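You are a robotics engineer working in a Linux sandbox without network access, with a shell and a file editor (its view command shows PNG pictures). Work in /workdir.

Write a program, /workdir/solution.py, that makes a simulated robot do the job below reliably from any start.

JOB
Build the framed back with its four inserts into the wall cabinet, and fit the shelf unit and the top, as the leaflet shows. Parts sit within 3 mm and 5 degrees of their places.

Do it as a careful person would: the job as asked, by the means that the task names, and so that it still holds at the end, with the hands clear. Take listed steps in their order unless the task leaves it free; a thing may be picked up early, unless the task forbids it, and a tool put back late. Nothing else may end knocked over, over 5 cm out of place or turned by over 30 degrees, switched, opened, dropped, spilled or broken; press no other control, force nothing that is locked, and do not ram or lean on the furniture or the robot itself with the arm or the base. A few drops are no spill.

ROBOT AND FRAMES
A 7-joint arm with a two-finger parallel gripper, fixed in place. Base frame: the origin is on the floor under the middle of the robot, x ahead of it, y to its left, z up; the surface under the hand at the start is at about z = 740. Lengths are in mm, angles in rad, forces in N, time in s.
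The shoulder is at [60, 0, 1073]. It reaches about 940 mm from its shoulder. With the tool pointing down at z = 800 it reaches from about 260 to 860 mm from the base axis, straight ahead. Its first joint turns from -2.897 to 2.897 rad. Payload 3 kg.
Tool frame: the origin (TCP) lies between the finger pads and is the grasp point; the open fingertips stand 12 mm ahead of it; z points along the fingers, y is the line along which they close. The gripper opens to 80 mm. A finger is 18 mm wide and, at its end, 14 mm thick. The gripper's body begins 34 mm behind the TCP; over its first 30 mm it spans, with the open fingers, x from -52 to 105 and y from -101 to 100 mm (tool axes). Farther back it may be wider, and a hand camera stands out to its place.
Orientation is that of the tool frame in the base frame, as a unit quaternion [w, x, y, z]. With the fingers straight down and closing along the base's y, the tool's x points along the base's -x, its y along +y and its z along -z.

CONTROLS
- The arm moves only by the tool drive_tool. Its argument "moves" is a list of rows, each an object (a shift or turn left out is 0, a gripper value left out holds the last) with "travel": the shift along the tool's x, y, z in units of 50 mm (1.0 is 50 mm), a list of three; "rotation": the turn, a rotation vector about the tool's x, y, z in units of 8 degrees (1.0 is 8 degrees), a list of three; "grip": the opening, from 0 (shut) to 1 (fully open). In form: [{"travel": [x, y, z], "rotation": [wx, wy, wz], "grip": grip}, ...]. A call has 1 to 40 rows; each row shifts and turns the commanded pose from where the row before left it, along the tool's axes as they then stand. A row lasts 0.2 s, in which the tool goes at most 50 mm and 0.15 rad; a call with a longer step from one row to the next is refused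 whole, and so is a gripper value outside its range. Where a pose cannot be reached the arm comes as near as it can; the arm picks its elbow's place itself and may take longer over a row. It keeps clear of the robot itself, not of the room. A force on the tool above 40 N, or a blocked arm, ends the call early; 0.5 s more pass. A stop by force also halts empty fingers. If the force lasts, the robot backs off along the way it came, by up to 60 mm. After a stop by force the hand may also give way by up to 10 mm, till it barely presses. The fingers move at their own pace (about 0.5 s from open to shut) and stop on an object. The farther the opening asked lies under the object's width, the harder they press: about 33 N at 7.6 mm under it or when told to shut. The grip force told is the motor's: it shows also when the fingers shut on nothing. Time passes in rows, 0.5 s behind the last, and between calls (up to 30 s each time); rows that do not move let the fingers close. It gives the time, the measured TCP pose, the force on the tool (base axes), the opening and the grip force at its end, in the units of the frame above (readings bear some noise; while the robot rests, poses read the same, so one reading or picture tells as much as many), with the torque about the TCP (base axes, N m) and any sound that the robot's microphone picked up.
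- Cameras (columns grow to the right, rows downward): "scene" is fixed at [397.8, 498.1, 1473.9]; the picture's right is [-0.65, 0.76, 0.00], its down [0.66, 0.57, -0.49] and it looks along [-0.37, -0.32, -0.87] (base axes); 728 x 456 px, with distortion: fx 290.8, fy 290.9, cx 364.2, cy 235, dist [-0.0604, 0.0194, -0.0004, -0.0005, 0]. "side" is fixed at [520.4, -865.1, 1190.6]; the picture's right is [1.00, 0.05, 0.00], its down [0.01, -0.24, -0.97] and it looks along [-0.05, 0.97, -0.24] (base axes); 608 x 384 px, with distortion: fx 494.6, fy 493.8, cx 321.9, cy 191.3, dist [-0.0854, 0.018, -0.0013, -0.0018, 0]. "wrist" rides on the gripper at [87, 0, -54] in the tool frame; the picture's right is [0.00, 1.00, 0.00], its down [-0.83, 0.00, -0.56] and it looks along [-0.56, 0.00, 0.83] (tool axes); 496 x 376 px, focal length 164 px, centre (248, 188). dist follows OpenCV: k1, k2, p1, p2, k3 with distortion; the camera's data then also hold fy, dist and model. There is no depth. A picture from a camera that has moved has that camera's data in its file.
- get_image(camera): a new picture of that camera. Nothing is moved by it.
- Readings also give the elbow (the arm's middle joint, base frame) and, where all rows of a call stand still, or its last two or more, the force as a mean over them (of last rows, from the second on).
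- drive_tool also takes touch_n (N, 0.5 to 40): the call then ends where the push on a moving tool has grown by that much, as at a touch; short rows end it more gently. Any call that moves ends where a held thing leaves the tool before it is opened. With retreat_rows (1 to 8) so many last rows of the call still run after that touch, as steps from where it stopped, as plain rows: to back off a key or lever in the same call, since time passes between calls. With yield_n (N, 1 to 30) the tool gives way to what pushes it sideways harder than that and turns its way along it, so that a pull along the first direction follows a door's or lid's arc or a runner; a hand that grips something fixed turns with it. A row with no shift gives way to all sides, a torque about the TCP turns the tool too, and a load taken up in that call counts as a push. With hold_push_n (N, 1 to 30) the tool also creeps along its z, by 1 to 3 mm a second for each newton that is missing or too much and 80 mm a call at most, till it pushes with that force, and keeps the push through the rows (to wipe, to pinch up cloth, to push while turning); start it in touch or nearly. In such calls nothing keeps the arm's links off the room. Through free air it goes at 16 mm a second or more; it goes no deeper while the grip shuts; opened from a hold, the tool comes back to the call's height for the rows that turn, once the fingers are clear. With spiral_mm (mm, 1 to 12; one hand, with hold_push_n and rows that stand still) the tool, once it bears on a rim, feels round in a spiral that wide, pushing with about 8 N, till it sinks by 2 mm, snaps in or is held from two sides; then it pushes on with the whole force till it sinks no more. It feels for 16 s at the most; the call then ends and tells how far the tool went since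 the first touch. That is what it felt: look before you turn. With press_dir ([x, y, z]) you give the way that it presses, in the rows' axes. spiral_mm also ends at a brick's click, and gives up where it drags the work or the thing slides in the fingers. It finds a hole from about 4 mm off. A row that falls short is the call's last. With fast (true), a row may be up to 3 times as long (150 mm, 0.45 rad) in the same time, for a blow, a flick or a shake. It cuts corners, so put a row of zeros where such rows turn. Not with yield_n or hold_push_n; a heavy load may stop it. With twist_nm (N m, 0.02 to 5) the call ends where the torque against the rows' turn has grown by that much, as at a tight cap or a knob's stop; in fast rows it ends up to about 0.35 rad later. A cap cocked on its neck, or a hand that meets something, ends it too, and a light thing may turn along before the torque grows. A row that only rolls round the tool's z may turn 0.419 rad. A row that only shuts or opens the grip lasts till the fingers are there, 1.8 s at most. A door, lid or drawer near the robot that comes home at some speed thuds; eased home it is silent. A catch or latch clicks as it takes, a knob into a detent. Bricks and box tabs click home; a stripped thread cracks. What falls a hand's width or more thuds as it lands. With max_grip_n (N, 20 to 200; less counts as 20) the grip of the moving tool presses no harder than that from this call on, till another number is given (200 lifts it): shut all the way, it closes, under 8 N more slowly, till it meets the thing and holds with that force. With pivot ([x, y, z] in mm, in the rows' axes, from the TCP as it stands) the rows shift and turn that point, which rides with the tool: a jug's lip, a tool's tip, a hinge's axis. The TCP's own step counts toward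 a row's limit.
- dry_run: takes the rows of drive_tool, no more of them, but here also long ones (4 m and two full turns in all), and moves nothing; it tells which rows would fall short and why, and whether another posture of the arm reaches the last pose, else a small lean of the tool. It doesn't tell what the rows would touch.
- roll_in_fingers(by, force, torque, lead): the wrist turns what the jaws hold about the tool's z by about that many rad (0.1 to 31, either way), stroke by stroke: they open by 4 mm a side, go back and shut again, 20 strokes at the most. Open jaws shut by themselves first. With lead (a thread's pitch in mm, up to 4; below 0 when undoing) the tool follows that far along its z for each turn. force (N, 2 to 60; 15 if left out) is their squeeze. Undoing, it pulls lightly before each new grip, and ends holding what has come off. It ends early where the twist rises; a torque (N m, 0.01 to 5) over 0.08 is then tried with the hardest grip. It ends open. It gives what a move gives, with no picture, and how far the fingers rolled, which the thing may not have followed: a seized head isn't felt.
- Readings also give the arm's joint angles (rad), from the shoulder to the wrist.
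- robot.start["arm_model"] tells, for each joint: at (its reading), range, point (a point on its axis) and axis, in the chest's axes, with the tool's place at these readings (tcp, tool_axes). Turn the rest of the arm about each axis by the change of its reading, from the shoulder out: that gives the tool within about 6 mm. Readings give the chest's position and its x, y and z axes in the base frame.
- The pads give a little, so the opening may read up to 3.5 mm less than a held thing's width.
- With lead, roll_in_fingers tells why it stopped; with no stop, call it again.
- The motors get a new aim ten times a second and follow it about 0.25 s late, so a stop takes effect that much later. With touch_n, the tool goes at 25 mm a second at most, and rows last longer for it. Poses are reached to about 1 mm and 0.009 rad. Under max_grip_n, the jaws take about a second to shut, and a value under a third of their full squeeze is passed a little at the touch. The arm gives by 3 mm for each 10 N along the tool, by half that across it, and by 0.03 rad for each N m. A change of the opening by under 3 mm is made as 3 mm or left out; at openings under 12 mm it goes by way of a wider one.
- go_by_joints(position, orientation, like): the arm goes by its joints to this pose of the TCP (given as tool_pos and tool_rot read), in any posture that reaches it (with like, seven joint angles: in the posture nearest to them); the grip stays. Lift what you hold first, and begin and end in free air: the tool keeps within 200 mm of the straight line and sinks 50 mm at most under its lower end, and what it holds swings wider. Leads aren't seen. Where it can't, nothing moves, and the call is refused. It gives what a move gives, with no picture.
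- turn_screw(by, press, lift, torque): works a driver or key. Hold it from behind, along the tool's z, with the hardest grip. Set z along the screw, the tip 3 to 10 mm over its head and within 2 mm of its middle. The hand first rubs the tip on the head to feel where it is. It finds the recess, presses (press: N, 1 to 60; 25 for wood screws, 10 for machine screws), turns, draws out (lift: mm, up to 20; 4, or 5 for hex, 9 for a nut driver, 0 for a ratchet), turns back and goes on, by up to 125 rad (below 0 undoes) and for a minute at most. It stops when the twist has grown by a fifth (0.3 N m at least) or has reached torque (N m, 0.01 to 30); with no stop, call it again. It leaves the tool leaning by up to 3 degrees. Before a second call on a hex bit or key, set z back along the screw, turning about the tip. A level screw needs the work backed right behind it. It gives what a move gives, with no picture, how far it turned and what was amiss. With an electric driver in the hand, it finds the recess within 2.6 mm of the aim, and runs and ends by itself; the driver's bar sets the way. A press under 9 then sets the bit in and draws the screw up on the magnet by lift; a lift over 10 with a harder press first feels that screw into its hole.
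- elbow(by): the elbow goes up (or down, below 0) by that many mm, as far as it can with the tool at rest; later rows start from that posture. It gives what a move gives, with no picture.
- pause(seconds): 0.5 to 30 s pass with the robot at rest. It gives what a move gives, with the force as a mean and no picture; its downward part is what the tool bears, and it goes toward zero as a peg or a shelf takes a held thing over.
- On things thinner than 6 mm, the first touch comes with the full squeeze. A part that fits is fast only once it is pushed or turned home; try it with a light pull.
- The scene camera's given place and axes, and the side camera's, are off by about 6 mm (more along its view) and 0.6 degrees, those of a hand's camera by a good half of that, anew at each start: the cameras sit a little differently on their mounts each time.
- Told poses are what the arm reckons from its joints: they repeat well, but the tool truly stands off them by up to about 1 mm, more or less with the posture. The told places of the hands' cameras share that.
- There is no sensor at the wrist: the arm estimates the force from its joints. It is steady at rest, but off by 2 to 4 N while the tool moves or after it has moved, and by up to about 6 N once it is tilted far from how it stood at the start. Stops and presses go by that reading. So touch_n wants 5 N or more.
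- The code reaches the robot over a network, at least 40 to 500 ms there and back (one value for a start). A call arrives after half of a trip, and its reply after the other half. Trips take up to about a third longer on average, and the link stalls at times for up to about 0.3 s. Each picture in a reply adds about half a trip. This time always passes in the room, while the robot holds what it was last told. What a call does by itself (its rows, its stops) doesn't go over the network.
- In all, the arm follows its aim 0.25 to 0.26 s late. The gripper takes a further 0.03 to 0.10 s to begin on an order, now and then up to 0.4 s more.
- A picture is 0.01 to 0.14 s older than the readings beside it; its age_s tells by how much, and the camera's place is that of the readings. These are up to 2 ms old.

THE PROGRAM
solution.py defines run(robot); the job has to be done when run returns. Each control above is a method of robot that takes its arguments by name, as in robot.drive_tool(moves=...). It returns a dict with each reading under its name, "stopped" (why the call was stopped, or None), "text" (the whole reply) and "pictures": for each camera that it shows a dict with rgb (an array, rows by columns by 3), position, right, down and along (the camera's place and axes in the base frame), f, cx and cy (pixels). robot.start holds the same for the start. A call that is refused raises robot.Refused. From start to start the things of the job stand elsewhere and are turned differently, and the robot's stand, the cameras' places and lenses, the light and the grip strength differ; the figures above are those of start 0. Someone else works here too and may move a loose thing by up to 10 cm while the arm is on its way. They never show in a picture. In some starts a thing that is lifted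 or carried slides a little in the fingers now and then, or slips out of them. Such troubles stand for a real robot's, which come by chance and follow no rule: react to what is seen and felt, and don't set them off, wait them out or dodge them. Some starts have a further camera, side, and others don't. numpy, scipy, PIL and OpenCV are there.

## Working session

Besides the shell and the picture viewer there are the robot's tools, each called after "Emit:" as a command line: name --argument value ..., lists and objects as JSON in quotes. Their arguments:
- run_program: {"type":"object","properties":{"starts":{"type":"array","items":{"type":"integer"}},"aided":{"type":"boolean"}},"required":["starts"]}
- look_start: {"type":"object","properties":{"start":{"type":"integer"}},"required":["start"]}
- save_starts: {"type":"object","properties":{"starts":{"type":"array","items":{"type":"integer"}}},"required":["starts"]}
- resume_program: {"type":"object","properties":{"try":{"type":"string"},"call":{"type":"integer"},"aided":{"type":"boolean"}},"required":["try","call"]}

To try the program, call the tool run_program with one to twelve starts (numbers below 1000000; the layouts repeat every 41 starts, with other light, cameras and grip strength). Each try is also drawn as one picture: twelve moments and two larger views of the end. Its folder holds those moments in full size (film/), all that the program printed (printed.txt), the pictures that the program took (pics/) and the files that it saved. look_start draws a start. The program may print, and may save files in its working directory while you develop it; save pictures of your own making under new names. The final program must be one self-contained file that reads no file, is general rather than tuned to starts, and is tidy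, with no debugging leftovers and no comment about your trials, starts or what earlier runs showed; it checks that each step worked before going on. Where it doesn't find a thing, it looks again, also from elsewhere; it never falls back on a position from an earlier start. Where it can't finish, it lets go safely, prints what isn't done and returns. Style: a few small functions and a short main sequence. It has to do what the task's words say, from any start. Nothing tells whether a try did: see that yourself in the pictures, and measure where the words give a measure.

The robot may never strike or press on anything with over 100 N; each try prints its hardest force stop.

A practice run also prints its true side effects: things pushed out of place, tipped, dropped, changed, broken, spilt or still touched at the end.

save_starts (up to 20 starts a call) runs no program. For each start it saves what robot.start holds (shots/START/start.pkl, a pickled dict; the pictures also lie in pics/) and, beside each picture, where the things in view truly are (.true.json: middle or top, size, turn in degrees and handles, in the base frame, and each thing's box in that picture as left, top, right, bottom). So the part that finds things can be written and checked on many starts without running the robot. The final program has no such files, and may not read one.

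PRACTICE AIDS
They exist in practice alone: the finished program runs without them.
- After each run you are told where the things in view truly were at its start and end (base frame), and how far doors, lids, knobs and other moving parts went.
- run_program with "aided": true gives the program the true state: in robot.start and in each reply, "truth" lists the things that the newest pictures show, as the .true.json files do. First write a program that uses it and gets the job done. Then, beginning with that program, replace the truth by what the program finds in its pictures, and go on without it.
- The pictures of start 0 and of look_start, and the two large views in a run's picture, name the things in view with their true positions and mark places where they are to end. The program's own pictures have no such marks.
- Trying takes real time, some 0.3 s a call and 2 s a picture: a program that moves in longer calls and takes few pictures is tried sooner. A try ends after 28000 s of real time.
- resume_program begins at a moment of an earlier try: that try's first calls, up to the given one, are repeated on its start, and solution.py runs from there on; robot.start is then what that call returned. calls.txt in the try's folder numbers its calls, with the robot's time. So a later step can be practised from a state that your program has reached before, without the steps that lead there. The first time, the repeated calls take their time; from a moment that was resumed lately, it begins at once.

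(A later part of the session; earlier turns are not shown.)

```bash
cd /workdir && cat src/a_geometry.py src/b_vision.py
```

```text
"""Assemble the wall cabinet: framed back with four inserts, shelf unit and top.

Every part is found and measured in the wrist camera's pictures by fitting the edges of a box model.
Lengths are in mm, angles in degrees (joints in rad).
"""
import collections
import contextlib
import functools
import itertools

import cv2
import numpy as np
from numpy.linalg import inv, norm
from scipy.optimize import least_squares
from scipy.spatial import cKDTree
from scipy.spatial.transform import Rotation

BENCH = 740.0


class Trouble(Exception):
    """A step did not work."""


class Unreachable(Trouble):
    """The arm cannot get to a place."""


class Dropped(Trouble):
    """The load has left the fingers."""


# ---------------------------------------------------------------- geometry

def pose(x=0, y=0, z=0, rx=0, ry=0, rz=0):
    """Transform from a shift and a rotation vector."""
    T = np.eye(4)
    T[:3, :3] = cv2.Rodrigues(np.radians([float(rx), ry, rz]))[0]
    T[:3, 3] = x, y, z
    return T


def offset(A, B):
    """Shift and rotation vector that lead from A to B, in A's axes."""
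    T = inv(A) @ B
    return np.r_[T[:3, 3], Rotation.from_matrix(T[:3, :3]).as_rotvec(degrees=True)]


def direction(vector):
    """Which way a vector points, as seen from above."""
    return np.degrees(np.arctan2(vector[1], vector[0]))


def raised(place, height):
    return pose(z=height) @ place


def apply(T, points):
    return np.asarray(points) @ T[:3, :3].T + T[:3, 3]


LIES = pose(), pose(rx=180), pose(ry=90), pose(ry=-90), pose(rx=90), pose(rx=-90)     # upright, overturned, on end, flat


def lie(place):
    """The number of the way to lie that a pose is nearest to; 0 is upright."""
    return int(np.argmax([turn[2, :3] @ place[2, :3] for turn in LIES]))


def resting(shape, turn):
    """The pose of a shape that is turned so and rests on the level z = 0, with its middle over the origin."""
    return pose(*-apply(turn, shape.middle)[:2], -apply(turn, shape.points)[:, 2].min()) @ turn


def distance(points, boxes):
    """Distance of each point from the nearest box, negative inside."""
    out = np.maximum(boxes[:, :, 0] - points[..., None, :], points[..., None, :] - boxes[:, :, 1])
    return (norm(np.maximum(out, 0), axis=-1) + np.minimum(out.max(-1), 0)).min(-1)


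def carve(box, hole):
    """The boxes that remain of a box when a hole is cut out."""
    if (np.minimum(box[:, 1], hole[:, 1]) <= np.maximum(box[:, 0], hole[:, 0])).any():
        return [box]
    pieces, rest = [], box.copy()
    for axis, end in itertools.product((2, 1, 0), (0, 1)):
        if rest[axis, 0] < hole[axis, end] < rest[axis, 1]:
            pieces.append(rest.copy())
            pieces[-1][axis, 1 - end] = rest[axis, end] = hole[axis, end]
    return pieces


class Shape:
    """Boxes (x0, x1, y0, y1, z0, z1) less holes, with sample points on the outer edges; plain boxes only take up room."""

    def __init__(self, add, cut=(), plain=(), step=2.0):
        self.hull = self.boxes = np.sort(np.reshape(add, (-1, 3, 2)).astype(float))
        for hole in np.sort(np.reshape(cut, (-1, 3, 2))):
            self.boxes = np.array([piece for box in self.boxes for piece in carve(box, hole)])
        self.low, self.high = self.hull[:, :, 0].min(0), self.hull[:, :, 1].max(0)
        self.middle, self.radius = (self.low + self.high) / 2, norm(self.high - self.low) / 2
        self.long, found = np.argmax(self.high - self.low), []
        for axis in range(3):
            ticks = [np.unique(self.boxes[:, k]) for k in range(3)]
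            ticks[axis] = np.concatenate([np.linspace(a, b, 2 * int(np.ceil((b - a) / step)) + 1)[1::2]
                                          for a, b in zip(ticks[axis], ticks[axis][1:])])
            order = np.roll(range(3), 2 - axis)
            lines = np.stack(np.meshgrid(*ticks, indexing="ij"), -1).transpose(*order, 3).reshape(-1, len(ticks[axis]), 3)
            quadrants = np.insert([[1, 1], [1, -1], [-1, 1], [-1, -1]], axis, 0, axis=1)
            for line in lines:
                solid = distance(line[:, None] + 0.01 * quadrants, self.boxes) < 0
                on = solid.sum(1) == 1
                found.append(np.c_[line, -(solid @ quadrants), [[axis, len(found)]] * len(line)][on])
        found = np.concatenate(found)
        self.points, self.outward = found[:, :3], found[:, 3:6]
        self.axis, self.edge = found[:, 6:].astype(int).T
        self.boxes = np.r_[self.boxes, np.sort(np.reshape(plain, (-1, 3, 2)))]
        self.bounds = self.boxes[:, :, 0].min(0), self.boxes[:, :, 1].max(0)


def mirrored(*boxes):
    return [b for x0, x1, *rest in boxes for b in ((x0, x1, *rest), (-x1, -x0, *rest))]


CARCASS = Shape([(-160, 160, -60, 60, 0, 14)] + mirrored((140, 154, -52.6, 54, 14, 205)),
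                [(-146.6, 146.6, -52.6, -39.4, 7, 205), (-5.8, 5.8, -34.7, 47, 10, 14), (128.2, 140, -34.7, 47, 10, 14)],
                mirrored((144, 150, -21, -15, 205, 213), (144, 150, 29, 35, 205, 213)))
BOTTOM_RAIL = Shape([(-146, 146, -6, 6, 0, 30)], [(-140.6, 140.6, -2.6, 2.6, 24, 30), (-7.5, 7.5, -2.6, 2.6, 19, 24)])
TOP_RAIL = Shape([(-146, 146, -6, 6, 0, 30)], [(-140.6, 140.6, -2.6, 2.6, 0, 6)])
MID_RAIL = Shape([(-117.5, 117.5, -6, 6, 0, 28), (-123.5, 123.5, -2, 2, 6, 22)],
                 [(-117.5, 117.5, -2.6, 2.6, 0, 6), (-117.5, 117.5, -2.6, 2.6, 22, 28), (-7.5, 7.5, -2.6, 2.6, 17, 22)])
STILE = Shape([(-14, 14, -6, 6, 11, 155), (-6, 8, -2, 2, 0, 166)], [(-14, -7, -2.6, 2.6, 11, 155)])
MUNTIN = Shape([(-13, 13, -6, 6, 11, 69), (-7, 7, -2, 2, 0, 80)], mirrored((7, 13, -2.6, 2.6, 11, 69)))
INSERT = Shape([(-57.5, 57.5, -2, 2, 0, 69)])
SHELF = Shape([(-72, -62, -40, 40, 0, 96), (62, 72, -40, 40, 0, 72), (-62, 62, -40, 40, 66, 72), (-62, 62, -40, 40, 33, 39)])
TOP = Shape([(-160, 160, -60, 60, 0, 12), (-110, 110, -52, -40, 12, 38)])
POST_RACK = Shape([(-22, 22, -97, 97, 0, 16)],
                  [(x - 7.6, x + 7.6, y - 2.6, y + 2.6, 5, 16) for x, y in ((0, -81), (0, -27), (-1, 27), (1, 81))])
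INSERT_RACK = Shape([(-66.7, 66.7, -86.2, 86.2, 0, 15)], [(-58.1, 58.1, y - 2.6, y + 2.6, 3, 15) for y in (-75, -25, 25, 75)])
SCRAP = Shape([(-57.5, 57.5, -34.5, 34.5, 0, 4)])
LEAFLET = Shape([(-211, 211, 0, 3, 0, 300)], plain=[(-205, 205, 3, 150, 5, 100)], step=15)
# As seen from the post rack, which is screwed to the bench: the scrap tray with the chest of drawers, and the bench's dark top.
FURNITURE = Shape([(720, 826, -88, 70, 0, 22), (-570, -88, -900, -194, 0, 144)], step=15)
BENCH_TOP = Shape([(-245, 815, -122, 530, -1, 0)], step=50)
NAMES = {CARCASS: "carcass", BOTTOM_RAIL: "bottom rail", TOP_RAIL: "top rail", MID_RAIL: "middle rail", STILE: "stile",
         MUNTIN: "muntin", INSERT: "insert", SHELF: "shelf unit", TOP: "top", POST_RACK: "post rack",
         INSERT_RACK: "insert rack", SCRAP: "split insert", LEAFLET: "leaflet", FURNITURE: "furniture"}
RAILS = BOTTOM_RAIL, MID_RAIL, TOP_RAIL
POSTS = STILE, MUNTIN
FLAT = *POSTS, INSERT
CHERRY = INSERT, SCRAP                                      # of red wood
SYMMETRIC = *RAILS, MUNTIN, INSERT, INSERT_RACK, SCRAP      # the same when turned round
REVERSIBLE = *FLAT, MID_RAIL                                # the same when overturned


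@functools.cache
def fingers(opening):
    """The two fingers, in the tool frame."""
    return Shape([(-w, w, side * opening / 2, side * (opening / 2 + t), z0, z1) for side in (1, -1)
                  for w, t, z0, z1 in ((9, 15, -6, 12), (10.5, 21, -20, -6), (10.5, 27, -34, -20))], step=50)


@functools.cache
def hand(opening):
    """The fingers with the gripper's body and its camera."""
    body = [(-22, 22, -102, 102, -50, -34), (-32, 32, -102, 102, -100, -50), (-53, -25, -25, 25, -98, -45),
            (70, 112, -16, 16, -82, -42), (30, 80, -6, 6, -105, -60)]
    return Shape([*fingers(opening).hull.reshape(-1, 6), *body], step=6)


class Thing:
    """A shape with a place in the room or, if it has a carrier (a rack, the carcass, the arm), on that."""

    def __init__(self, shape, place=None, carrier=None):
        self.shape, self.place, self.carrier = shape, place, carrier
        self.refound = False

    @property
    def pose(self):
        return self.carrier.pose @ self.place if self.carrier else self.place

    @pose.setter
    def pose(self, value):
        self.place = inv(self.carrier.pose) @ value if self.carrier else value

    @property
    def middle(self):
        return apply(self.pose, self.shape.middle)

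    @property
    def name(self):
        return NAMES.get(self.shape)


def without(part, scene):
    return [thing for thing in scene if thing is not part]


def first(shape, scene):
    return next((thing for thing in scene if thing.shape is shape), None)


def in_cabinet(thing):
    return bool(thing.carrier) and thing.carrier.shape is CARCASS


def riders(carrier, scene):
    return [thing for thing in scene if thing.carrier is carrier]


# ---------------------------------------------------------------- vision

MOUNT = pose(86.6, 0, -54) @ pose(ry=-34.21) @ pose(rz=90)
FREE_ROWS = 298                     # the gripper's body hides the rows below
RESTING = (3, 3, 0.7, 0.15, 0.15, 1.5)      # how far off a guess may be, for a thing that stands on the bench
TUMBLED = (4, 4, 4, 6, 6, 3), (2, 2, 2, 3, 3, 1)      # and, in two rounds, for one that lies anyhow


class View:
    """A wrist picture, with the tool's pose and the camera's mount on it."""

    def __init__(self, picture, position, opening, mount):
        self.image = picture["rgb"].astype("f4")
        red, green = np.log(self.image[..., 0] + 25), np.log(self.image[..., 1] + 25)
        self.lightness, self.redness = (red + green) / 2, 2.5 * (red - green)
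        self.f, self.centre = picture["f"], np.array([picture["cx"], picture["cy"]]) - 0.5
        axes = Rotation.from_matrix(np.transpose([picture[k] for k in ("right", "down", "along")])).as_matrix()
        self.tool = pose(*position)
        self.tool[:3, :3] = axes @ MOUNT[:3, :3].T
        self.mount = mount
        self.free = np.zeros(self.lightness.shape, bool)
        self.free[5:FREE_ROWS, 5:-5] = True
        self.free &= ~self.cover([Thing(fingers(round(opening)), self.tool)], 3)

    def cover(self, things, margin=0):
        """The pixels in which the view shows any of some things, and those within a margin of them."""
        mask = np.zeros(self.lightness.shape, "u1")
        for thing in things:
            for box in thing.shape.hull:
                points = apply(inv(self.camera) @ thing.pose, list(itertools.product(*np.linspace(*box.T, 4).T)))
                if len(points := points[points[:, 2] > 10]):
                    cv2.fillConvexPoly(mask, cv2.convexHull(self.pixels(points).round().astype("i4")), 1)
        return cv2.dilate(mask, np.ones((2 * margin + 1,) * 2, "u1")) > 0

    @property
    def camera(self):
        return self.tool @ self.mount

    def pixels(self, points):
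        return (self.centre + self.f * points[..., :2] / np.maximum(points[..., 2:], 1)).astype("f4")

    def frames(self, points):
        """Whether points, given in the camera's frame, fall within the picture and clear of the fingers."""
        u = self.pixels(points).clip(0, np.array(self.free.shape[::-1]) - 1).astype(int)
        return (points[..., 2] > 15) & self.free[u[..., 1], u[..., 0]]

    def brightness(self, grid, red=False):
        """Log brightness, or redness, at a grid of points, and a weight that tells how well each is seen."""
        points = apply(inv(self.camera), grid)
        level = cv2.remap(self.redness if red else self.lightness, self.pixels(points), None, cv2.INTER_LINEAR)
        return level, self.frames(points) * 300 / (norm(points, axis=2) + 100)

    def unhidden(self, points, things):
        """Whether no thing stands between the camera and each point."""
        free = np.ones(len(points), bool)
        for thing in things:
            back = inv(thing.pose)
            eye = apply(back, self.camera[:3, 3])
            times = (thing.shape.boxes - eye[:, None]) / (apply(back, points[free]) - eye + 1e-9)[:, None, :, None]
            enter, leave = times.min(3).max(2), times.max(3).min(2)
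            free[free] = ~((enter < leave) & (enter < 1) & (leave > 0)).any(1)
        return free


class Edges:
    """The samples of a thing's edges that a view shows, and how they move in it as the thing moves in a frame."""

    def __init__(self, view, thing, scene, frame):
        shape, to_camera = thing.shape, inv(view.camera) @ thing.pose
        points = apply(to_camera, shape.points)
        stride = 1 + int(np.median(norm(points, axis=1)) / 170)
        i = np.flatnonzero(view.frames(points))[::stride]
        screens = [thing] + without(thing, scene)
        i = i[view.unhidden(apply(thing.pose, shape.points[i] + 0.03 * shape.outward[i]), screens)]
        self.view, self.edge, self.pixels, points = view, shape.edge[i], view.pixels(points[i]), points[i]
        along = view.pixels(points + to_camera[:3, :3].T[shape.axis[i]]) - self.pixels
        length = norm(along, axis=1) + 1e-9
        self.normal = along[:, ::-1] * (1, -1) / length[:, None]
        self.worth = np.minimum(length * stride / 1.5, 1)
        a, b = cKDTree(self.pixels).query_pairs(3, output_type="ndarray").T
        crowded = abs(((self.pixels[a] - self.pixels[b]) * self.normal[a]).sum(1)) > 0.25
        self.worth[np.r_[a[crowded], b[crowded]]] *= 0.15
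        depth, to_frame = points[:, 2:], inv(frame) @ view.camera
        slope = view.f / depth * np.c_[self.normal, -(self.normal * points[:, :2] / depth).sum(1)]
        outward = shape.outward[i] @ thing.pose[:3, :3].T
        self.darker = np.sign((slope @ view.camera[:2, :3].T * outward[:, :2]).sum(1)) * (abs(outward[:, 2]) > 0.5)
        slope = slope @ to_frame[:3, :3].T
        self.jacobian = np.c_[slope, np.radians(np.cross(apply(to_frame, points), slope))]

    def steps(self, reach):
        """Size and contrast of the picture's steps along each normal, every half pixel up to reach + 0.5.

        A level face is brighter than what lies beside it, so a step the other way counts for less.
        """
        across, profile = np.arange(-reach - 1, reach + 1.1, 0.5)[:, None] * self.normal[:, None], 0
        for side in (-1.2, 0, 1.2):
            at = ((self.pixels + side * self.normal[:, ::-1] * (1, -1))[:, None] + across).astype("f4")
            profile = profile + cv2.remap(self.view.image, at[..., 0], at[..., 1], cv2.INTER_CUBIC) / 3
        change = profile[:, 2:] - profile[:, :-2]
        size = norm(change, axis=2)
        wrong_way = change.sum(2) * self.darker[:, None] > 0
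        return size, size / (norm(profile[:, 1:-1], axis=2) + 50) * np.where(wrong_way, 0.35, 1)

    def errors(self, tolerance=0.4, reach=2):
        """How far along each normal the nearest clear step lies, its weight, and how far it confirms the sample."""
        size, contrast = self.steps(reach)
        at = np.arange(-reach, reach + 0.1, 0.5)
        contrast = contrast[:, 1:-1] * (size[:, 1:-1] >= size[:, :-2]) * (size[:, 1:-1] > size[:, 2:])
        row, k = np.arange(len(size)), (contrast * np.exp(-2 * (at / reach) ** 2)).argmax(1)
        before, peak, after = size[row, k], size[row, k + 1], size[row, k + 2]
        error = at[k] + (0.25 * (before - after) / np.minimum(before - 2 * peak + after, -1e-6)).clip(-0.5, 0.5)
        distinct = (contrast[row, k] / 0.08 - 0.25).clip(0, 1)
        variance = 0.25 ** 2 + 0.1 ** 2 * np.bincount(self.edge, self.worth * distinct)[self.edge]
        weight = self.worth * distinct ** 2 / variance / (1 + (error / tolerance) ** 2) ** 2
        return error, weight, self.worth * distinct / (1 + (error / 0.7) ** 4)


def in_sight(thing, views, scene):
    """Whether some views should show a good part of a thing's edges."""
    return sum(Edges(view, thing, scene, np.eye(4)).worth.sum() for view in views) > 60


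def vote(sets, sigma):
    """The shift, of about sigma at most, that lays the most edge samples on steps in the pictures."""
    jacobian, worth = np.concatenate([e.jacobian for e in sets]), np.concatenate([e.worth for e in sets])
    reach = int(min(24, 2.5 * norm(jacobian * sigma, axis=1).max())) + 1
    table = np.concatenate([e.steps(reach)[1] for e in sets])
    table = worth[:, None] * table / (table + 0.15)
    table[:, (0, -1)] = 0
    rows, dice = np.arange(len(table))[::1 + len(table) // 500], np.random.default_rng(0)
    best = np.zeros((1, 6))
    for spread, count in ((1, 3000), (0.3, 30), (0.1, 30), (0.04, 20)):
        tries = np.r_[best, np.repeat(best, count, 0) + spread * dice.normal(size=(len(best) * count, 6))]
        cells = (2 * (tries * sigma) @ jacobian[rows].T + 2 * reach + 1.5).astype(int).clip(0, table.shape[1] - 1)
        merit = table[rows, cells].sum(1) * (1 - 0.004 * np.square(tries).sum(1))
        best = tries[np.argsort(-merit)[:30]]
    return best[0] * sigma


def fit(thing, views, scene, sigma=RESTING, frame=None, carried=()):
    """Move a thing's model onto its edges in the views; sigma tells how far off it may be along the frame's axes.

    The edges of things that it carries may help. Returns the share of the visible edges that the pictures confirm.
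    """
    start, shift, score, prior = thing.pose, np.zeros(6), 0, np.diag(1 / np.square(sigma))
    frame = pose(*thing.middle) if frame is None else frame
    for turn in range(5):
        sets = [e for view in views for t in (thing, *carried) if len((e := Edges(view, t, scene, frame)).edge)]
        if not sets:
            return 0
        if turn == 0:
            shift = vote(sets, np.array(sigma))
        else:
            jacobian = np.concatenate([e.jacobian for e in sets])
            error, weight, confirmed = np.hstack([e.errors(1.6 / turn) for e in sets])
            shift += np.linalg.solve(prior + jacobian.T * weight @ jacobian, jacobian.T @ (weight * error) - prior @ shift)
            score = confirmed.sum() / (3 + sum(e.worth.sum() for e in sets))
        thing.pose = frame @ pose(*shift) @ inv(frame) @ start
    return score


def slid(part, views):
    """The shift along its length that puts a long part's ends where some views show them; its long edges fit anywhere."""
    shape, axis = part.shape, part.shape.long
    along, shifts = shape.points[:, axis] - shape.middle[axis], np.arange(-110, 111)
    ends, evidence = np.flatnonzero((shape.axis != axis) & (abs(along) > abs(along).max() - 12)), np.zeros(len(shifts))
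    for view in views:
        i = ends[view.unhidden(apply(part.pose, shape.points[ends] + 0.03 * shape.outward[ends]), [part])]
        if len(i):
            grids = [shape.points[i] + np.eye(3)[axis] * (shifts[:, None] + side * np.sign(along[i]))[..., None] for side in (-1, 1)]
            (inner, seen), (outer, also_seen) = (view.brightness(apply(part.pose, grid)) for grid in grids)
            step = (inner - outer) * (seen * also_seen > 0)
            evidence += (np.maximum(step, -0.35 * step) / (abs(step) + 0.15)).sum(1)
    print("   slid", shifts[evidence.argmax()], "%.1f %.1f" % (evidence.max(), evidence[abs(shifts) < 3].max()))
    return np.eye(3)[axis] * shifts[evidence.argmax()] * (evidence.max() > 1.3 * evidence[abs(shifts) < 3].max() + 3)


def slipped(load, views, scene, slide, pivot, proof):
    """Place in the hand of a flat part that may have slid down or pivoted, by at most so much.

    It is seen edge-on, so only its cross edges tell. The upper ones, which no background can mimic, must give some proof.
    """
    shape, view, pads = load.shape, views[-1], pose(*inv(load.place)[:3, 3])
    i = (shape.axis == 1) & (abs(shape.points[:, 1]) < 5.2) & (shape.points[:, 0] * load.place[0, 0] > -20)
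    i[i] = view.unhidden(apply(load.pose, shape.points[i] + 0.03 * shape.outward[i]), [load])
    upper = shape.points[i, 2] > shape.middle[2]
    if upper.all() or not upper.any():
        return load.place
    slips = np.array(list(itertools.product(np.arange(-slide, 0.8, 0.25), np.linspace(-pivot, pivot, min(10 * pivot, 120) + 1))))
    places = load.place @ pads @ np.array([pose(z=z, ry=turn) for z, turn in slips]) @ inv(pads)
    points = shape.points[i] @ places[:, :3, :3].transpose(0, 2, 1) + places[:, None, :3, 3]
    u, evidence = view.pixels(apply(inv(view.mount), points)), 1
    for image in (cv2.blur(np.log(v.image + 20), (3, 1)) for v in views):
        fine = cv2.filter2D(image, -1, np.array([-1, -1, -1, 5, 6, 0, -6, -5, 1, 1, 1])[:, None] / 12)
        step = norm(cv2.remap(fine, u, None, cv2.INTER_CUBIC), axis=2)
        evidence = np.minimum(evidence, step / (step + 0.15))
    batches = np.array_split(apply(view.tool, points).reshape(-1, 3) - (0, 0, 4), 40)
    clear = np.concatenate([view.unhidden(batch, scene) for batch in batches]).reshape(points.shape[:2])
    evidence = np.where(clear & (u[..., 1] < FREE_ROWS + 8), evidence, 0.25)
    top, bottom = evidence[:, upper].mean(1), evidence[:, ~upper].mean(1)
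    merit = top + bottom / 2 - abs(slips) @ (0.003, 0.008)
    best, still = merit.argmax(), (abs(slips) <= (0.5, 0.3)).all(1)
    gain = top[best] - top[still].max()
    print("   slip", slips[best], "%.2f %.2f %+.2f" % (top[best], bottom[best], gain))
    return places[best] if gain > proof else load.place


def brightness_slopes(views, corner, size, cell, height, red):
    """Which way it grows brighter on a level plane: as the views agree, and by the darkest that any of them shows."""
    def slope(level, scale):
        level = cv2.GaussianBlur(level, (0, 0), 0.7)
        both = np.array([cv2.Sobel(level, -1, 1, 0), cv2.Sobel(level, -1, 0, 1)])
        return both / (norm(both, axis=0) + scale)

    x, y = np.meshgrid(np.arange(size) * cell, np.arange(size) * cell)
    grid = np.dstack([x + corner[0], y + corner[1], np.full(x.shape, height)])
    total, count, darkest = 0, 0.3, np.float32(6)
    for view in views:
        level, weight = view.brightness(grid, red)
        total, count = total + weight * slope(level, 0.3), count + weight
        darkest = np.where(weight > 0, np.minimum(darkest, level), darkest)
    return (total / count + slope(darkest, 1) * (count > 0.9)) / 2


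def outline(shape, rest):
    """Points on the rims of the faces that look up as the shape lies, and their directions into these faces."""
    faces = shape.outward[:, :, None] * rest[:3, :3].T
    upper = faces[np.arange(len(faces)), faces[:, :, 2].argmax(1)]
    sideways = faces.sum(1) - upper
    beside = shape.points + 0.1 * sideways @ rest[:3, :3]
    above = shape.points[:, None] + np.outer(np.arange(2, 80, 4), rest[2, :3])
    keep = np.flatnonzero((upper[:, 2] > 0.4) & (distance(beside, shape.hull) > 0.05)
                          & (distance(above, shape.hull).min(1) > 0))
    edges = [keep[shape.edge[keep] == edge] for edge in np.unique(shape.edge[keep])]
    keep = np.concatenate([e[np.linspace(0, len(e) - 1, int(1.5 * len(e) ** 0.5) + 1).astype(int)] for e in edges])
    return apply(rest, shape.points[keep]), -sideways[keep, :2] / norm(sideways[keep, :2], axis=1, keepdims=True)


def candidates(shape, rest, views, centre, radius):
    """Likely poses of a shape that lies as in rest, but shifted and turned: where its outline fits the views."""
    rest = pose(*-apply(rest, shape.middle)[:2]) @ rest
    points, inward = outline(shape, rest)
    cell = 5.0 if shape.radius > 220 else 3.0
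    margin, size = int(shape.radius / cell) + 2, int(2 * radius / cell) + 1
    corner = np.asarray(centre[:2]) - radius
    heights, level = np.unique(2 * (points[:, 2] / 2).round(), return_inverse=True)
    slopes = [brightness_slopes(views, corner - margin * cell, size + 2 * margin, cell, h, shape in CHERRY) for h in heights]
    best, best_yaw = np.zeros((2, size, size), "i2")
    for yaw in range(0, 360, 2):
        turn = pose(rz=yaw)[:2, :2].T
        spots = (points[:, :2] @ turn / cell).round().astype(int) + margin
        maps, total = {}, np.zeros_like(best)
        for (x, y), k, way in zip(spots, level, inward @ turn):
            key = (k, *way.round(2))
            if key not in maps:
                maps[key] = (100 * np.tensordot(way, slopes[k], 1)).astype("i2")
            total += maps[key][y:y + size, x:x + size]
        best_yaw[total > best] = yaw
        best = np.maximum(best, total)
    for _ in range(7):
        _, peak, _, (x, y) = cv2.minMaxLoc(best)
        place = pose(*corner + cell * np.array([x, y]), rz=best_yaw[y, x])
        footprint = cv2.convexHull(((apply(place, points)[:, :2] - corner) / cell).round().astype("i4"))
        cv2.polylines(cv2.fillConvexPoly(best, footprint, 0), [footprint], True, 0, 3)
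        yield peak / 100 / len(points), place @ rest


def traces(view, shape, scene):
    """For each pixel: 1 where it has a shape's colour, 0 where something else explains that, and down to -1 where it has not."""
    bench = view.cover([Thing(BENCH_TOP, first(FURNITURE, scene).pose)])
    level, middle, spread = (view.redness, 0.58, 0.12) if shape in CHERRY else (view.redness + view.lightness, 0.5, 0.25)
    colour = ((level - np.median(level[bench & view.free & ~view.cover(scene, 3)]) - middle) / spread).clip(-1, 1)
    alike = [thing for thing in scene if shape not in CHERRY or thing.shape in (*CHERRY, FURNITURE, LEAFLET)]
    weight = np.where(colour > 0, bench & ~view.cover(alike, 2), np.where(view.cover(scene), 0.3, 1))
    return (colour * weight * view.free).astype("f4")


class Silhouettes:
    """How well the silhouette of a shape covers its traces in some views, whichever way it lies."""

    def __init__(self, shape, views, scene):
        self.shape, self.dice = shape, np.random.default_rng(0)
        self.tables = [(view, traces(view, shape, scene)) for view in views]
        points = self.dice.uniform(shape.low - 0.5, shape.high + 0.5, (40000, 3))
        points = points[abs(distance(points, shape.hull)) < 0.5][:300]
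        self.normals = 100 * (distance(points[:, None] + 0.01 * np.eye(3), shape.hull) - distance(points, shape.hull)[:, None])
        self.points = points - shape.middle

    def overlap(self, middles, turns, unknown=0):
        """The traces that the shape covers in each of many poses, and the whole area that it covers."""
        covered = area = 0
        for view, table in self.tables:
            at, axes = apply(inv(view.camera), middles), view.camera[:3, :3].T @ turns
            facing = (-(at / norm(at, axis=1, keepdims=True))[:, None] @ axes)[:, 0] @ self.normals.T
            found = cv2.remap(table, view.pixels(self.points @ axes.transpose(0, 2, 1) + at[:, None]), None, cv2.INTER_LINEAR)
            covered += (np.where(found, found, unknown) * facing.clip(0)).sum(1)
            area += facing.clip(0).sum(1)
        return covered, area

    def likeness(self, place):
        return 0.1 + 0.7 * np.divide(*self.overlap(apply(place, [self.shape.middle]), place[None, :3, :3], 0.3))[0]

    def search(self, centre, radius):
        """The poses near a point that cover the most, found by climbing from many random ones."""
        middles = self.dice.uniform((-radius, -radius, 0), (radius, radius, 90), (200, 300, 3)) + (*centre[:2], BENCH)
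        hits = sum(cv2.remap(table, view.pixels(apply(inv(view.camera), middles)), None, 0) for view, table in self.tables)
        middles = middles.reshape(-1, 3)[np.argsort(-hits.ravel())[:2000], None]
        turns = Rotation.random(2000, self.dice).as_matrix()[:, None]
        arms = np.sqrt(np.square(self.points).sum(1).mean() - np.square(self.points).mean(0))
        for count, step in zip(np.geomspace(200, 10, 24).astype(int), np.geomspace(9, 0.7, 24)):
            middles[..., 2] = np.maximum(middles[..., 2], BENCH - (turns[:, :, 2] @ self.points.T).min(2))
            merit = self.overlap(middles.reshape(-1, 3), turns.reshape(-1, 3, 3))[0].reshape(len(middles), -1)
            chains = np.argsort(-merit.max(1))[:count]
            middles, turns = middles[chains, merit[chains].argmax(1), None], turns[chains, merit[chains].argmax(1), None]
            moves = step * self.dice.normal(size=(count, 14, 6)) * self.dice.uniform(size=(count, 14, 1)) * (np.arange(14) > 0)[:, None]
            middles = middles + moves[..., :3]
            turns = turns @ Rotation.from_rotvec(moves[..., 3:].reshape(-1, 3) / arms).as_matrix().reshape(count, 14, 3, 3)
        return [pose(*middle, *Rotation.from_matrix(turn).as_rotvec(degrees=True)) @ pose(*-self.shape.middle)
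                for middle, turn in zip(middles[:, 0], turns[:, 0])]
```

```bash
cd /workdir && cat src/c_arm.py src/d_survey.py
```

```text
# ---------------------------------------------------------------- arm

DOWN = pose(ry=180)                 # fingers down, camera looking along +x
SHOULDER = np.array([60.0, 0.0, 1073.0])
LINKS = [pose(rx=twist) @ pose(x=a, z=d) for a, d, twist in
         ((0, 0, 0), (0, 0, -90), (0, 316, 90), (82.5, 0, 90), (-82.5, 384, -90), (0, 0, 90), (88, 0, 90))]
FLANGE = pose(z=207, rz=135)
JOINT_SIGN = np.array([1, 1, 1, -1, 1, -1, 1])
JOINT_ZERO = np.array([0, 0, 0, 0, 0, np.pi, np.pi / 4])
JOINT_LOW = np.array([-2.85, -1.71, -2.85, 0.6, -2.85, -0.56, -3.63])
JOINT_HIGH = np.array([2.78, 1.71, 2.85, 3.02, 2.85, 3.11, 2.06])
ARM_BALLS = {3: [(0, 0, 0, 75), (-82, 95, 0, 62)],
             4: [(0, 0, -260, 62), (0, 0, -220, 62), (0, 50, -180, 52), (0, 75, -140, 42), (0, 85, -100, 42),
                 (0, 85, -55, 45), (0, 70, 0, 62), (0, -4, 0, 58)],
             5: [(45, 0, 0, 55), (88, 35, 0, 48), (88, -15, 0, 48)],
             6: [(0, 0, 70, 46), (0, 0, 95, 46), (35, 35, 82, 35), (52, 52, 85, 28)]}


def link_poses(joints):
    """The frames of the seven links and, last, of the tool."""
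    frames, T = [], pose(*SHOULDER)
    for link, angle in zip(LINKS, joints * JOINT_SIGN + JOINT_ZERO):
        c, s = np.cos(angle), np.sin(angle)
        T = T @ link @ np.array([[c, -s, 0, 0], [s, c, 0, 0], [0, 0, 1, 0], [0, 0, 0, 1]])
        frames.append(T)
    return np.array(frames + [T @ FLANGE])


def solve(tool, joints):
    """The joint angles nearest to the given ones that put the tool there, or None; the elbow must not go far back."""
    for _ in range(25):
        frames = link_poses(joints)
        at = frames[-1]
        error = np.r_[(tool - at)[:3, 3] / 300, cv2.Rodrigues(tool[:3, :3] @ at[:3, :3].T)[0].ravel()]
        if abs(error).max() < 2e-4:
            return joints if frames[3, 0, 3] > -45 else None
        axes = frames[:7, :3, 2] * JOINT_SIGN[:, None]
        J = np.c_[np.cross(axes, at[:3, 3] - frames[:7, :3, 3]) / 300, axes].T
        step = J.T @ np.linalg.solve(J @ J.T + 1e-4 * np.eye(6), error)
        joints = np.clip(joints + step * min(1, 0.5 / abs(step).max()), JOINT_LOW, JOINT_HIGH)
    return None


def bearing(point):
    return direction(point[:2] - SHOULDER[:2])


def postures(tool, swivels=(0, 0.6, -0.6, 1.2, -1.2)):
    """Joint angles for a tool pose: with the elbow up, then with it more and more to the side."""
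    wrist = apply(tool, (0, 0, -207))
    span, shoulder = norm(wrist - SHOULDER), apply(inv(tool), SHOULDER)
    for swivel in swivels if np.hypot(shoulder[2] + 207, norm(shoulder[:2]) - 88) < 717 else ():
        lean = (span - 480) / 350
        seed = np.array([np.radians(bearing(wrist)) - swivel * (0.8 - 0.4 * lean), lean + 0.2 * abs(swivel), swivel,
                         2.4 - 1.4 * lean, 0, 1, 0])
        seed[6] = (np.radians(offset(link_poses(seed)[-1], tool)[5]) + 3.93) % (2 * np.pi) - 3.93
        joints = solve(tool, np.clip(seed, JOINT_LOW, JOINT_HIGH))
        if joints is not None:
            yield joints


def between(start, end, step, turn):
    """Poses along the straight way from start to end, at most step and turn apart."""
    way = offset(start, end)
    count = int(max(norm(way[:3]) / step, norm(way[3:]) / turn)) + 1
    return [start @ pose(*way * k / count) for k in range(1, count + 1)]


def gap(a, b, limit=40):
    """Distance between two things, as far as it is under the limit."""
    least = limit
    for one, other in ((a, b), (b, a)):
        points = apply(inv(other.pose) @ one.pose, one.shape.points)
        near = ((points > other.shape.bounds[0] - least) & (points < other.shape.bounds[1] + least)).all(1)
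        least = distance(points[near], other.shape.boxes).min(initial=least)
    return least


def hand_room(tool, opening, scene, load=None):
    """How near the hand and its load come to the bench or a thing."""
    moving = [Thing(hand(round(opening)), tool)] + ([Thing(load.shape, tool @ load.place)] if load else [])
    least = min(40, *(apply(m.pose, m.shape.points)[:, 2].min() - BENCH for m in moving))
    for mover, thing in itertools.product(moving, scene):
        if least > -5 and norm(mover.middle - thing.middle) < mover.shape.radius + thing.shape.radius + least:
            least = gap(mover, thing, least)
    return least


def arm_room(joints, scene):
    """How near the arm's links come to the bench or a thing."""
    frames = link_poses(joints)
    centres = np.concatenate([apply(frames[k], np.array(balls)[:, :3]) for k, balls in ARM_BALLS.items()])
    radii = np.concatenate(list(ARM_BALLS.values()))[:, 3]
    distances = [centres[:, 2] - BENCH] + [distance(apply(inv(t.pose), centres), t.shape.hull) for t in scene]
    return (distances - radii).min()


class Arm:
    """The robot's controls in terms of poses: pose is where the tool is, aim where it was told to be."""

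    def __init__(self, robot):
        self.robot, self.mount, self.lag = robot, MOUNT.copy(), np.zeros(3)
        self.load = self.home = None
        self.read(robot.start)
        self.aim = self.pose

    def read(self, reply):
        self.joints, self.opening = np.array(reply["joint angles"]), reply["gripper_width"]
        self.pose = pose(*reply["tool_pos"])
        self.pose[:3, :3] = Rotation.from_quat(reply["tool_rot"], scalar_first=True).as_matrix()
        if self.load and self.opening < 1.5:
            self.aim = self.pose
            raise Dropped(f"the {self.load.name} slipped out of the fingers")
        return reply["stopped"]

    def look(self):
        self.read(self.robot.pause(seconds=0.5))
        picture = self.robot.get_image(camera="wrist")["pictures"]["wrist"]
        view = View(picture, self.pose[:3, 3], self.opening, self.mount)
        self.pose = view.tool
        return view

    def grip(self, opening):
        """Set the fingers, and again if a stop has halted them."""
        for _ in range(3):
            if not self.read(self.robot.drive_tool(moves=[{"grip": opening / 80}])):
                return
            self.aim = self.pose
        raise Trouble("the fingers are blocked")

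    def slide(self, *targets, step=40, **options):
        """Go straight from target to target; returns why the arm stopped early, if it did."""
        way = [self.aim]
        for target in targets:
            way += between(way[-1], target, step, min(6, 2 * step))
        rows = [{"travel": list(d[:3] / 50), "rotation": list(d[3:] / 8)} for d in map(offset, way, way[1:])]
        for k in range(0, len(rows), 40):
            if stopped := self.read(self.robot.drive_tool(moves=rows[k:k + 40], **options)):
                self.aim, self.lag = self.pose, np.zeros(3)
                return stopped
        self.aim = way[-1]
        return None

    def swing(self, joints):
        """Go to a posture by the joints, in shorter swings if the robot refuses a long one."""
        tool = link_poses(joints)[-1]
        turn = Rotation.from_matrix(tool[:3, :3]).as_quat(scalar_first=True)
        try:
            stopped = self.read(self.robot.go_by_joints(position=list(tool[:3, 3]), orientation=list(turn), like=list(joints)))
        except self.robot.Refused as refusal:
            if abs(joints - self.joints).max() < 0.8:
                raise Unreachable(f"the arm cannot go there: {refusal}") from None
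            self.swing((self.joints + joints) / 2)
            return self.swing(joints)
        self.aim = self.pose if stopped else tool
        if stopped:
            raise Trouble(f"the arm was stopped: {stopped}")


# ---------------------------------------------------------------- survey

def viewpoint(azimuth, radius, height, heading=0, pitch=0, roll=0):
    """Tool pose in polar coordinates about the shoulder; with heading 0 the camera looks outward."""
    return (pose(*SHOULDER[:2], BENCH + height, rz=np.clip(azimuth, -95, 95)) @ pose(x=radius, rz=heading)
            @ pose(ry=pitch) @ pose(rx=roll) @ DOWN)


def look_from(arm, tools):
    views = []
    for tool in tools:
        for joints in itertools.islice(postures(tool), 1):
            with contextlib.suppress(Unreachable):
                arm.swing(joints)
                views.append(arm.look())
    return views


def calibrate(arm, carcass, views):
    """Find how the camera sits on the hand, such that all views agree on the carcass; returns whether enough show it."""
    for sigma in ((5, 5, 4, 0.4, 0.4, 0.6), (1.5, 1.5, 1.5, 0.2, 0.2, 0.2), (0.5, 0.5, 0.5, 0.1, 0.1, 0.1)):
        seen = []
        for view in views:
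            twin = Thing(CARCASS, carcass.pose)
            if fit(twin, [view], [], sigma) > 0.45:
                edges = Edges(view, twin, [], twin.pose)
                seen.append((view.tool, inv(view.camera) @ twin.pose, edges.jacobian, *edges.errors()[:2]))
        if len(seen) < 4:
            return False

        def disagreement(x):
            mount, place = MOUNT @ pose(*x[:6]), carcass.pose @ pose(*x[6:])
            misses = [np.sqrt(weight) * (jacobian @ offset(tool @ mount @ relative, place) - error)
                      for tool, relative, jacobian, error, weight in seen]
            return np.r_[*misses, x[:6] / (4, 4, 4, 0.4, 0.4, 0.4), (place[2, 3] - BENCH) / 2]

        x = least_squares(disagreement, np.zeros(12), loss="soft_l1", f_scale=0.4).x
        arm.mount[:], carcass.pose = MOUNT @ pose(*x[:6]), carcass.pose @ pose(*x[6:])
    return True


def grooves(thing, views, scene):
    """Above 0 if the narrow faces of a rail or stile are darker along their middles just where its model has grooves."""
    shape, total = thing.shape, 0
    length, across = (2, 0) if shape is STILE else (0, 2)
    for rim, inward in ((shape.low, 1), (shape.high, -1)):
        grid = np.zeros((3, 41, 3)) + shape.middle
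        grid[..., length] += np.linspace(-0.7, 0.7, 41) * (shape.high - shape.middle)[length]
        grid[..., 1], grid[..., across] = [[-4.3], [0], [4.3]], rim[across] - 0.05 * inward
        sign = 1 if distance(grid[1, 20], shape.boxes) > 1 else -1
        grid = apply(thing.pose, grid)
        for view in views:
            level, weight = view.brightness(grid)
            weight = weight.min(0) * view.unhidden(grid[0], [thing] + scene) * view.unhidden(grid[2], [thing] + scene)
            total += sign * weight ** 4 @ (level[0] / 2 + level[2] / 2 - level[1] - 0.045)
    return total


def crack(insert, views, scene):
    """How dark a line runs along the middle of an insert's face; if no view shows that, there may be a faint one."""
    x, z = np.meshgrid(np.linspace(-25, 25, 11), np.linspace(19, 50, 32))
    grid, depths = apply(insert.pose, np.dstack([x, 0 * x, z])), [(0.01, 0.25)]
    for view in views:
        level, weight = view.brightness(grid)
        if view.unhidden(grid.reshape(-1, 3) + (0, 0, 5), scene).all():
            depths.append((weight.min(), np.median(np.median(level, 0) - level.min(0))))
    print("    crack", np.round(max(depths), 2))
    return max(depths)[1]


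def apart(thing, scene, slack):
    """Whether a thing keeps out of the bench and all other things, but for some slack."""
    return apply(thing.pose, thing.shape.points)[:, 2].min() > BENCH - 2 * slack and all(
        gap(thing, other, 0) > -slack and distance(apply(inv(other.pose), thing.middle), other.shape.hull) > -2.5
        and norm(thing.middle - other.middle) > 15 for other in scene)


def twins(shape, place):
    """The poses in which a shape has nearly the same outline as in this one."""
    middle, overturned = pose(*shape.middle), place @ resting(shape, LIES[1])
    if shape in (BOTTOM_RAIL, TOP_RAIL) and lie(place):
        return place, overturned
    place = overturned if shape in REVERSIBLE and lie(place) == 1 else place
    return (place, place @ middle @ pose(rz=180) @ inv(middle))[:1 if shape in (*SYMMETRIC, LEAFLET) else 2]


def locate(thing, guesses, views, others, least=0.8):
    """Place a thing among others at the best of some guesses, each a likeness and a pose; returns whether any is good."""
    best = (least, None)
    for likeness, guess in sorted(guesses, key=lambda guess: -guess[0]):
        level = abs(guess[2, :3]).max() > 0.99999
        for twin in (Thing(thing.shape, place) for place in twins(thing.shape, guess)):
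            if likeness + 0.9 > best[0] and apart(twin, others, 8):
                score = [fit(twin, views, others, sigma) for sigma in ((RESTING,) if level else TUMBLED)][-1]
                merit = likeness + score * apart(twin, others, 3.5) - 0.04 * (not level)
                grooved = thing.shape in (*RAILS, STILE) and not (thing.shape is MID_RAIL and lie(twin.pose) > 1)
                if grooved and grooves(twin, views, others) <= 0:
                    merit -= 0.5
                if thing.shape is INSERT and lie(guess) > 3 and (depth := crack(twin, views, others)) > 0.15:
                    merit -= 2 * depth
                print("   ", thing.name, lie(guess), round(likeness, 2), round(merit, 2), twin.middle.round(), twin.pose[2, :3])
                best = max(best, (merit, twin.pose), key=lambda b: b[0])
    thing.place = best[1]
    return best[1] is not None


def filled(rack, contents):
    """A rack with its contents, as one shape."""
    return Shape([*rack.hull, *(apply(place, box.T).T.round(2) for shape, place in contents for box in shape.hull)])


CONTENTS = {INSERT_RACK: [(INSERT, pose(0, y, 3)) for y in (-75, -25, 25, 75)],
            POST_RACK: [(MUNTIN, pose(0, -81, 5)), (MUNTIN, pose(0, -27, 5)),
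                        (STILE, pose(0, 27, 5, rz=180)), (STILE, pose(0, 81, 5))]}


def find_rails(views, centre, scene):
    """The three rails, or none. They look much alike, so their places are chosen together."""
    options = [], [], []
    for shape, found in zip(RAILS, options):
        for likeness, guess in candidates(shape, pose(z=BENCH), views, centre, 560):
            rail = Thing(shape, guess)
            if apart(rail, scene, 8) and (merit := likeness + fit(rail, views, scene)) > 0.95 and apart(rail, scene, 3.5):
                found.append((merit + np.clip(grooves(rail, views, scene), -2, 2) / 7, rail))
    trios = sorted(itertools.product(*options), key=lambda trio: -sum(merit for merit, _ in trio))
    trios = ([rail for _, rail in trio] for trio in trios)
    return next((rails for rails in trios if all(apart(rail, without(rail, rails), 3.5) for rail in rails)), [])


def find_things(views, scene):
    """Add the things that the views show and the scene lacks."""
    centre = apply(pose(*scene[0].middle, rz=bearing(scene[0].middle)), (150, 0, 0))
    for shape in (LEAFLET, TOP, SHELF, *CONTENTS, *RAILS[:1], SCRAP):
        if shape in RAILS and not first(shape, scene):
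            scene += find_rails(views, centre, scene)
        elif not first(shape, scene):
            contents = CONTENTS.get(shape, ())
            thing = Thing(filled(shape, contents) if contents else shape)
            rest = pose(z=BENCH + 3, rx=-30) if shape is LEAFLET else pose(z=BENCH)
            if locate(thing, candidates(thing.shape, rest, views, centre, 560), views, scene, 1.1 if shape is SCRAP else 0.8):
                thing.shape = shape
                scene += [thing] + [Thing(part, place, thing) for part, place in contents]


def circle(arm, thing):
    """Views of a thing from all sides."""
    azimuth, radius = bearing(thing.middle), norm((thing.middle - SHOULDER)[:2])
    return look_from(arm, [viewpoint(azimuth, radius, 320, heading) for heading in (-90, 0, 90, 180)]
                     + [viewpoint(azimuth + a, min(radius + 200, 640), 400, 180, 20, 0.7 * a) for a in (22, -22)])


def find_carcass(arm, scene):
    """Find the carcass and calibrate the camera on it, which then tells its front from its back; returns the views taken."""
    azimuth, carcass, views = bearing(arm.pose[:3, 3]), Thing(CARCASS), []
    arm.slide(raised(arm.aim, max(0, BENCH + 390 - arm.pose[2, 3])))
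    for turns, least in (((-36, 0, 36), 0.68), ((-70, -18, 18, 70), 0.5)):
        views += look_from(arm, [viewpoint(azimuth + a, 420, 390, -a / 2) for a in turns])
        guesses = candidates(CARCASS, pose(z=BENCH), views, viewpoint(azimuth, 480, 0)[:2, 3], 550)
        if locate(carcass, guesses, views, scene, least):
            views += circle(arm, carcass)
            if calibrate(arm, carcass, views) and locate(carcass, [(0.3, carcass.pose)], views, scene):
                calibrate(arm, carcass, views)
                scene.append(carcass)
                return views
            arm.mount[:] = MOUNT
    raise Trouble("the carcass is not found")


def survey(arm, scene):
    """Fill the scene with all things on the bench; the carcass leads the list."""
    views = find_carcass(arm, scene)
    for turns in ((), (-30, 30), (15, -15)):
        azimuths = bearing(scene[0].middle) + np.array(turns)
        views += look_from(arm, [viewpoint(a, 600, 390, heading) for a in azimuths for heading in (-80, 0, 80)])
        find_things(views, scene)
        missing = [NAMES[shape] for shape in (LEAFLET, TOP, SHELF, *CONTENTS, *RAILS) if not first(shape, scene)]
        if not missing:
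            scene.append(Thing(FURNITURE, first(POST_RACK, scene).pose))
            return
    raise Trouble("not found: " + ", ".join(missing))
```

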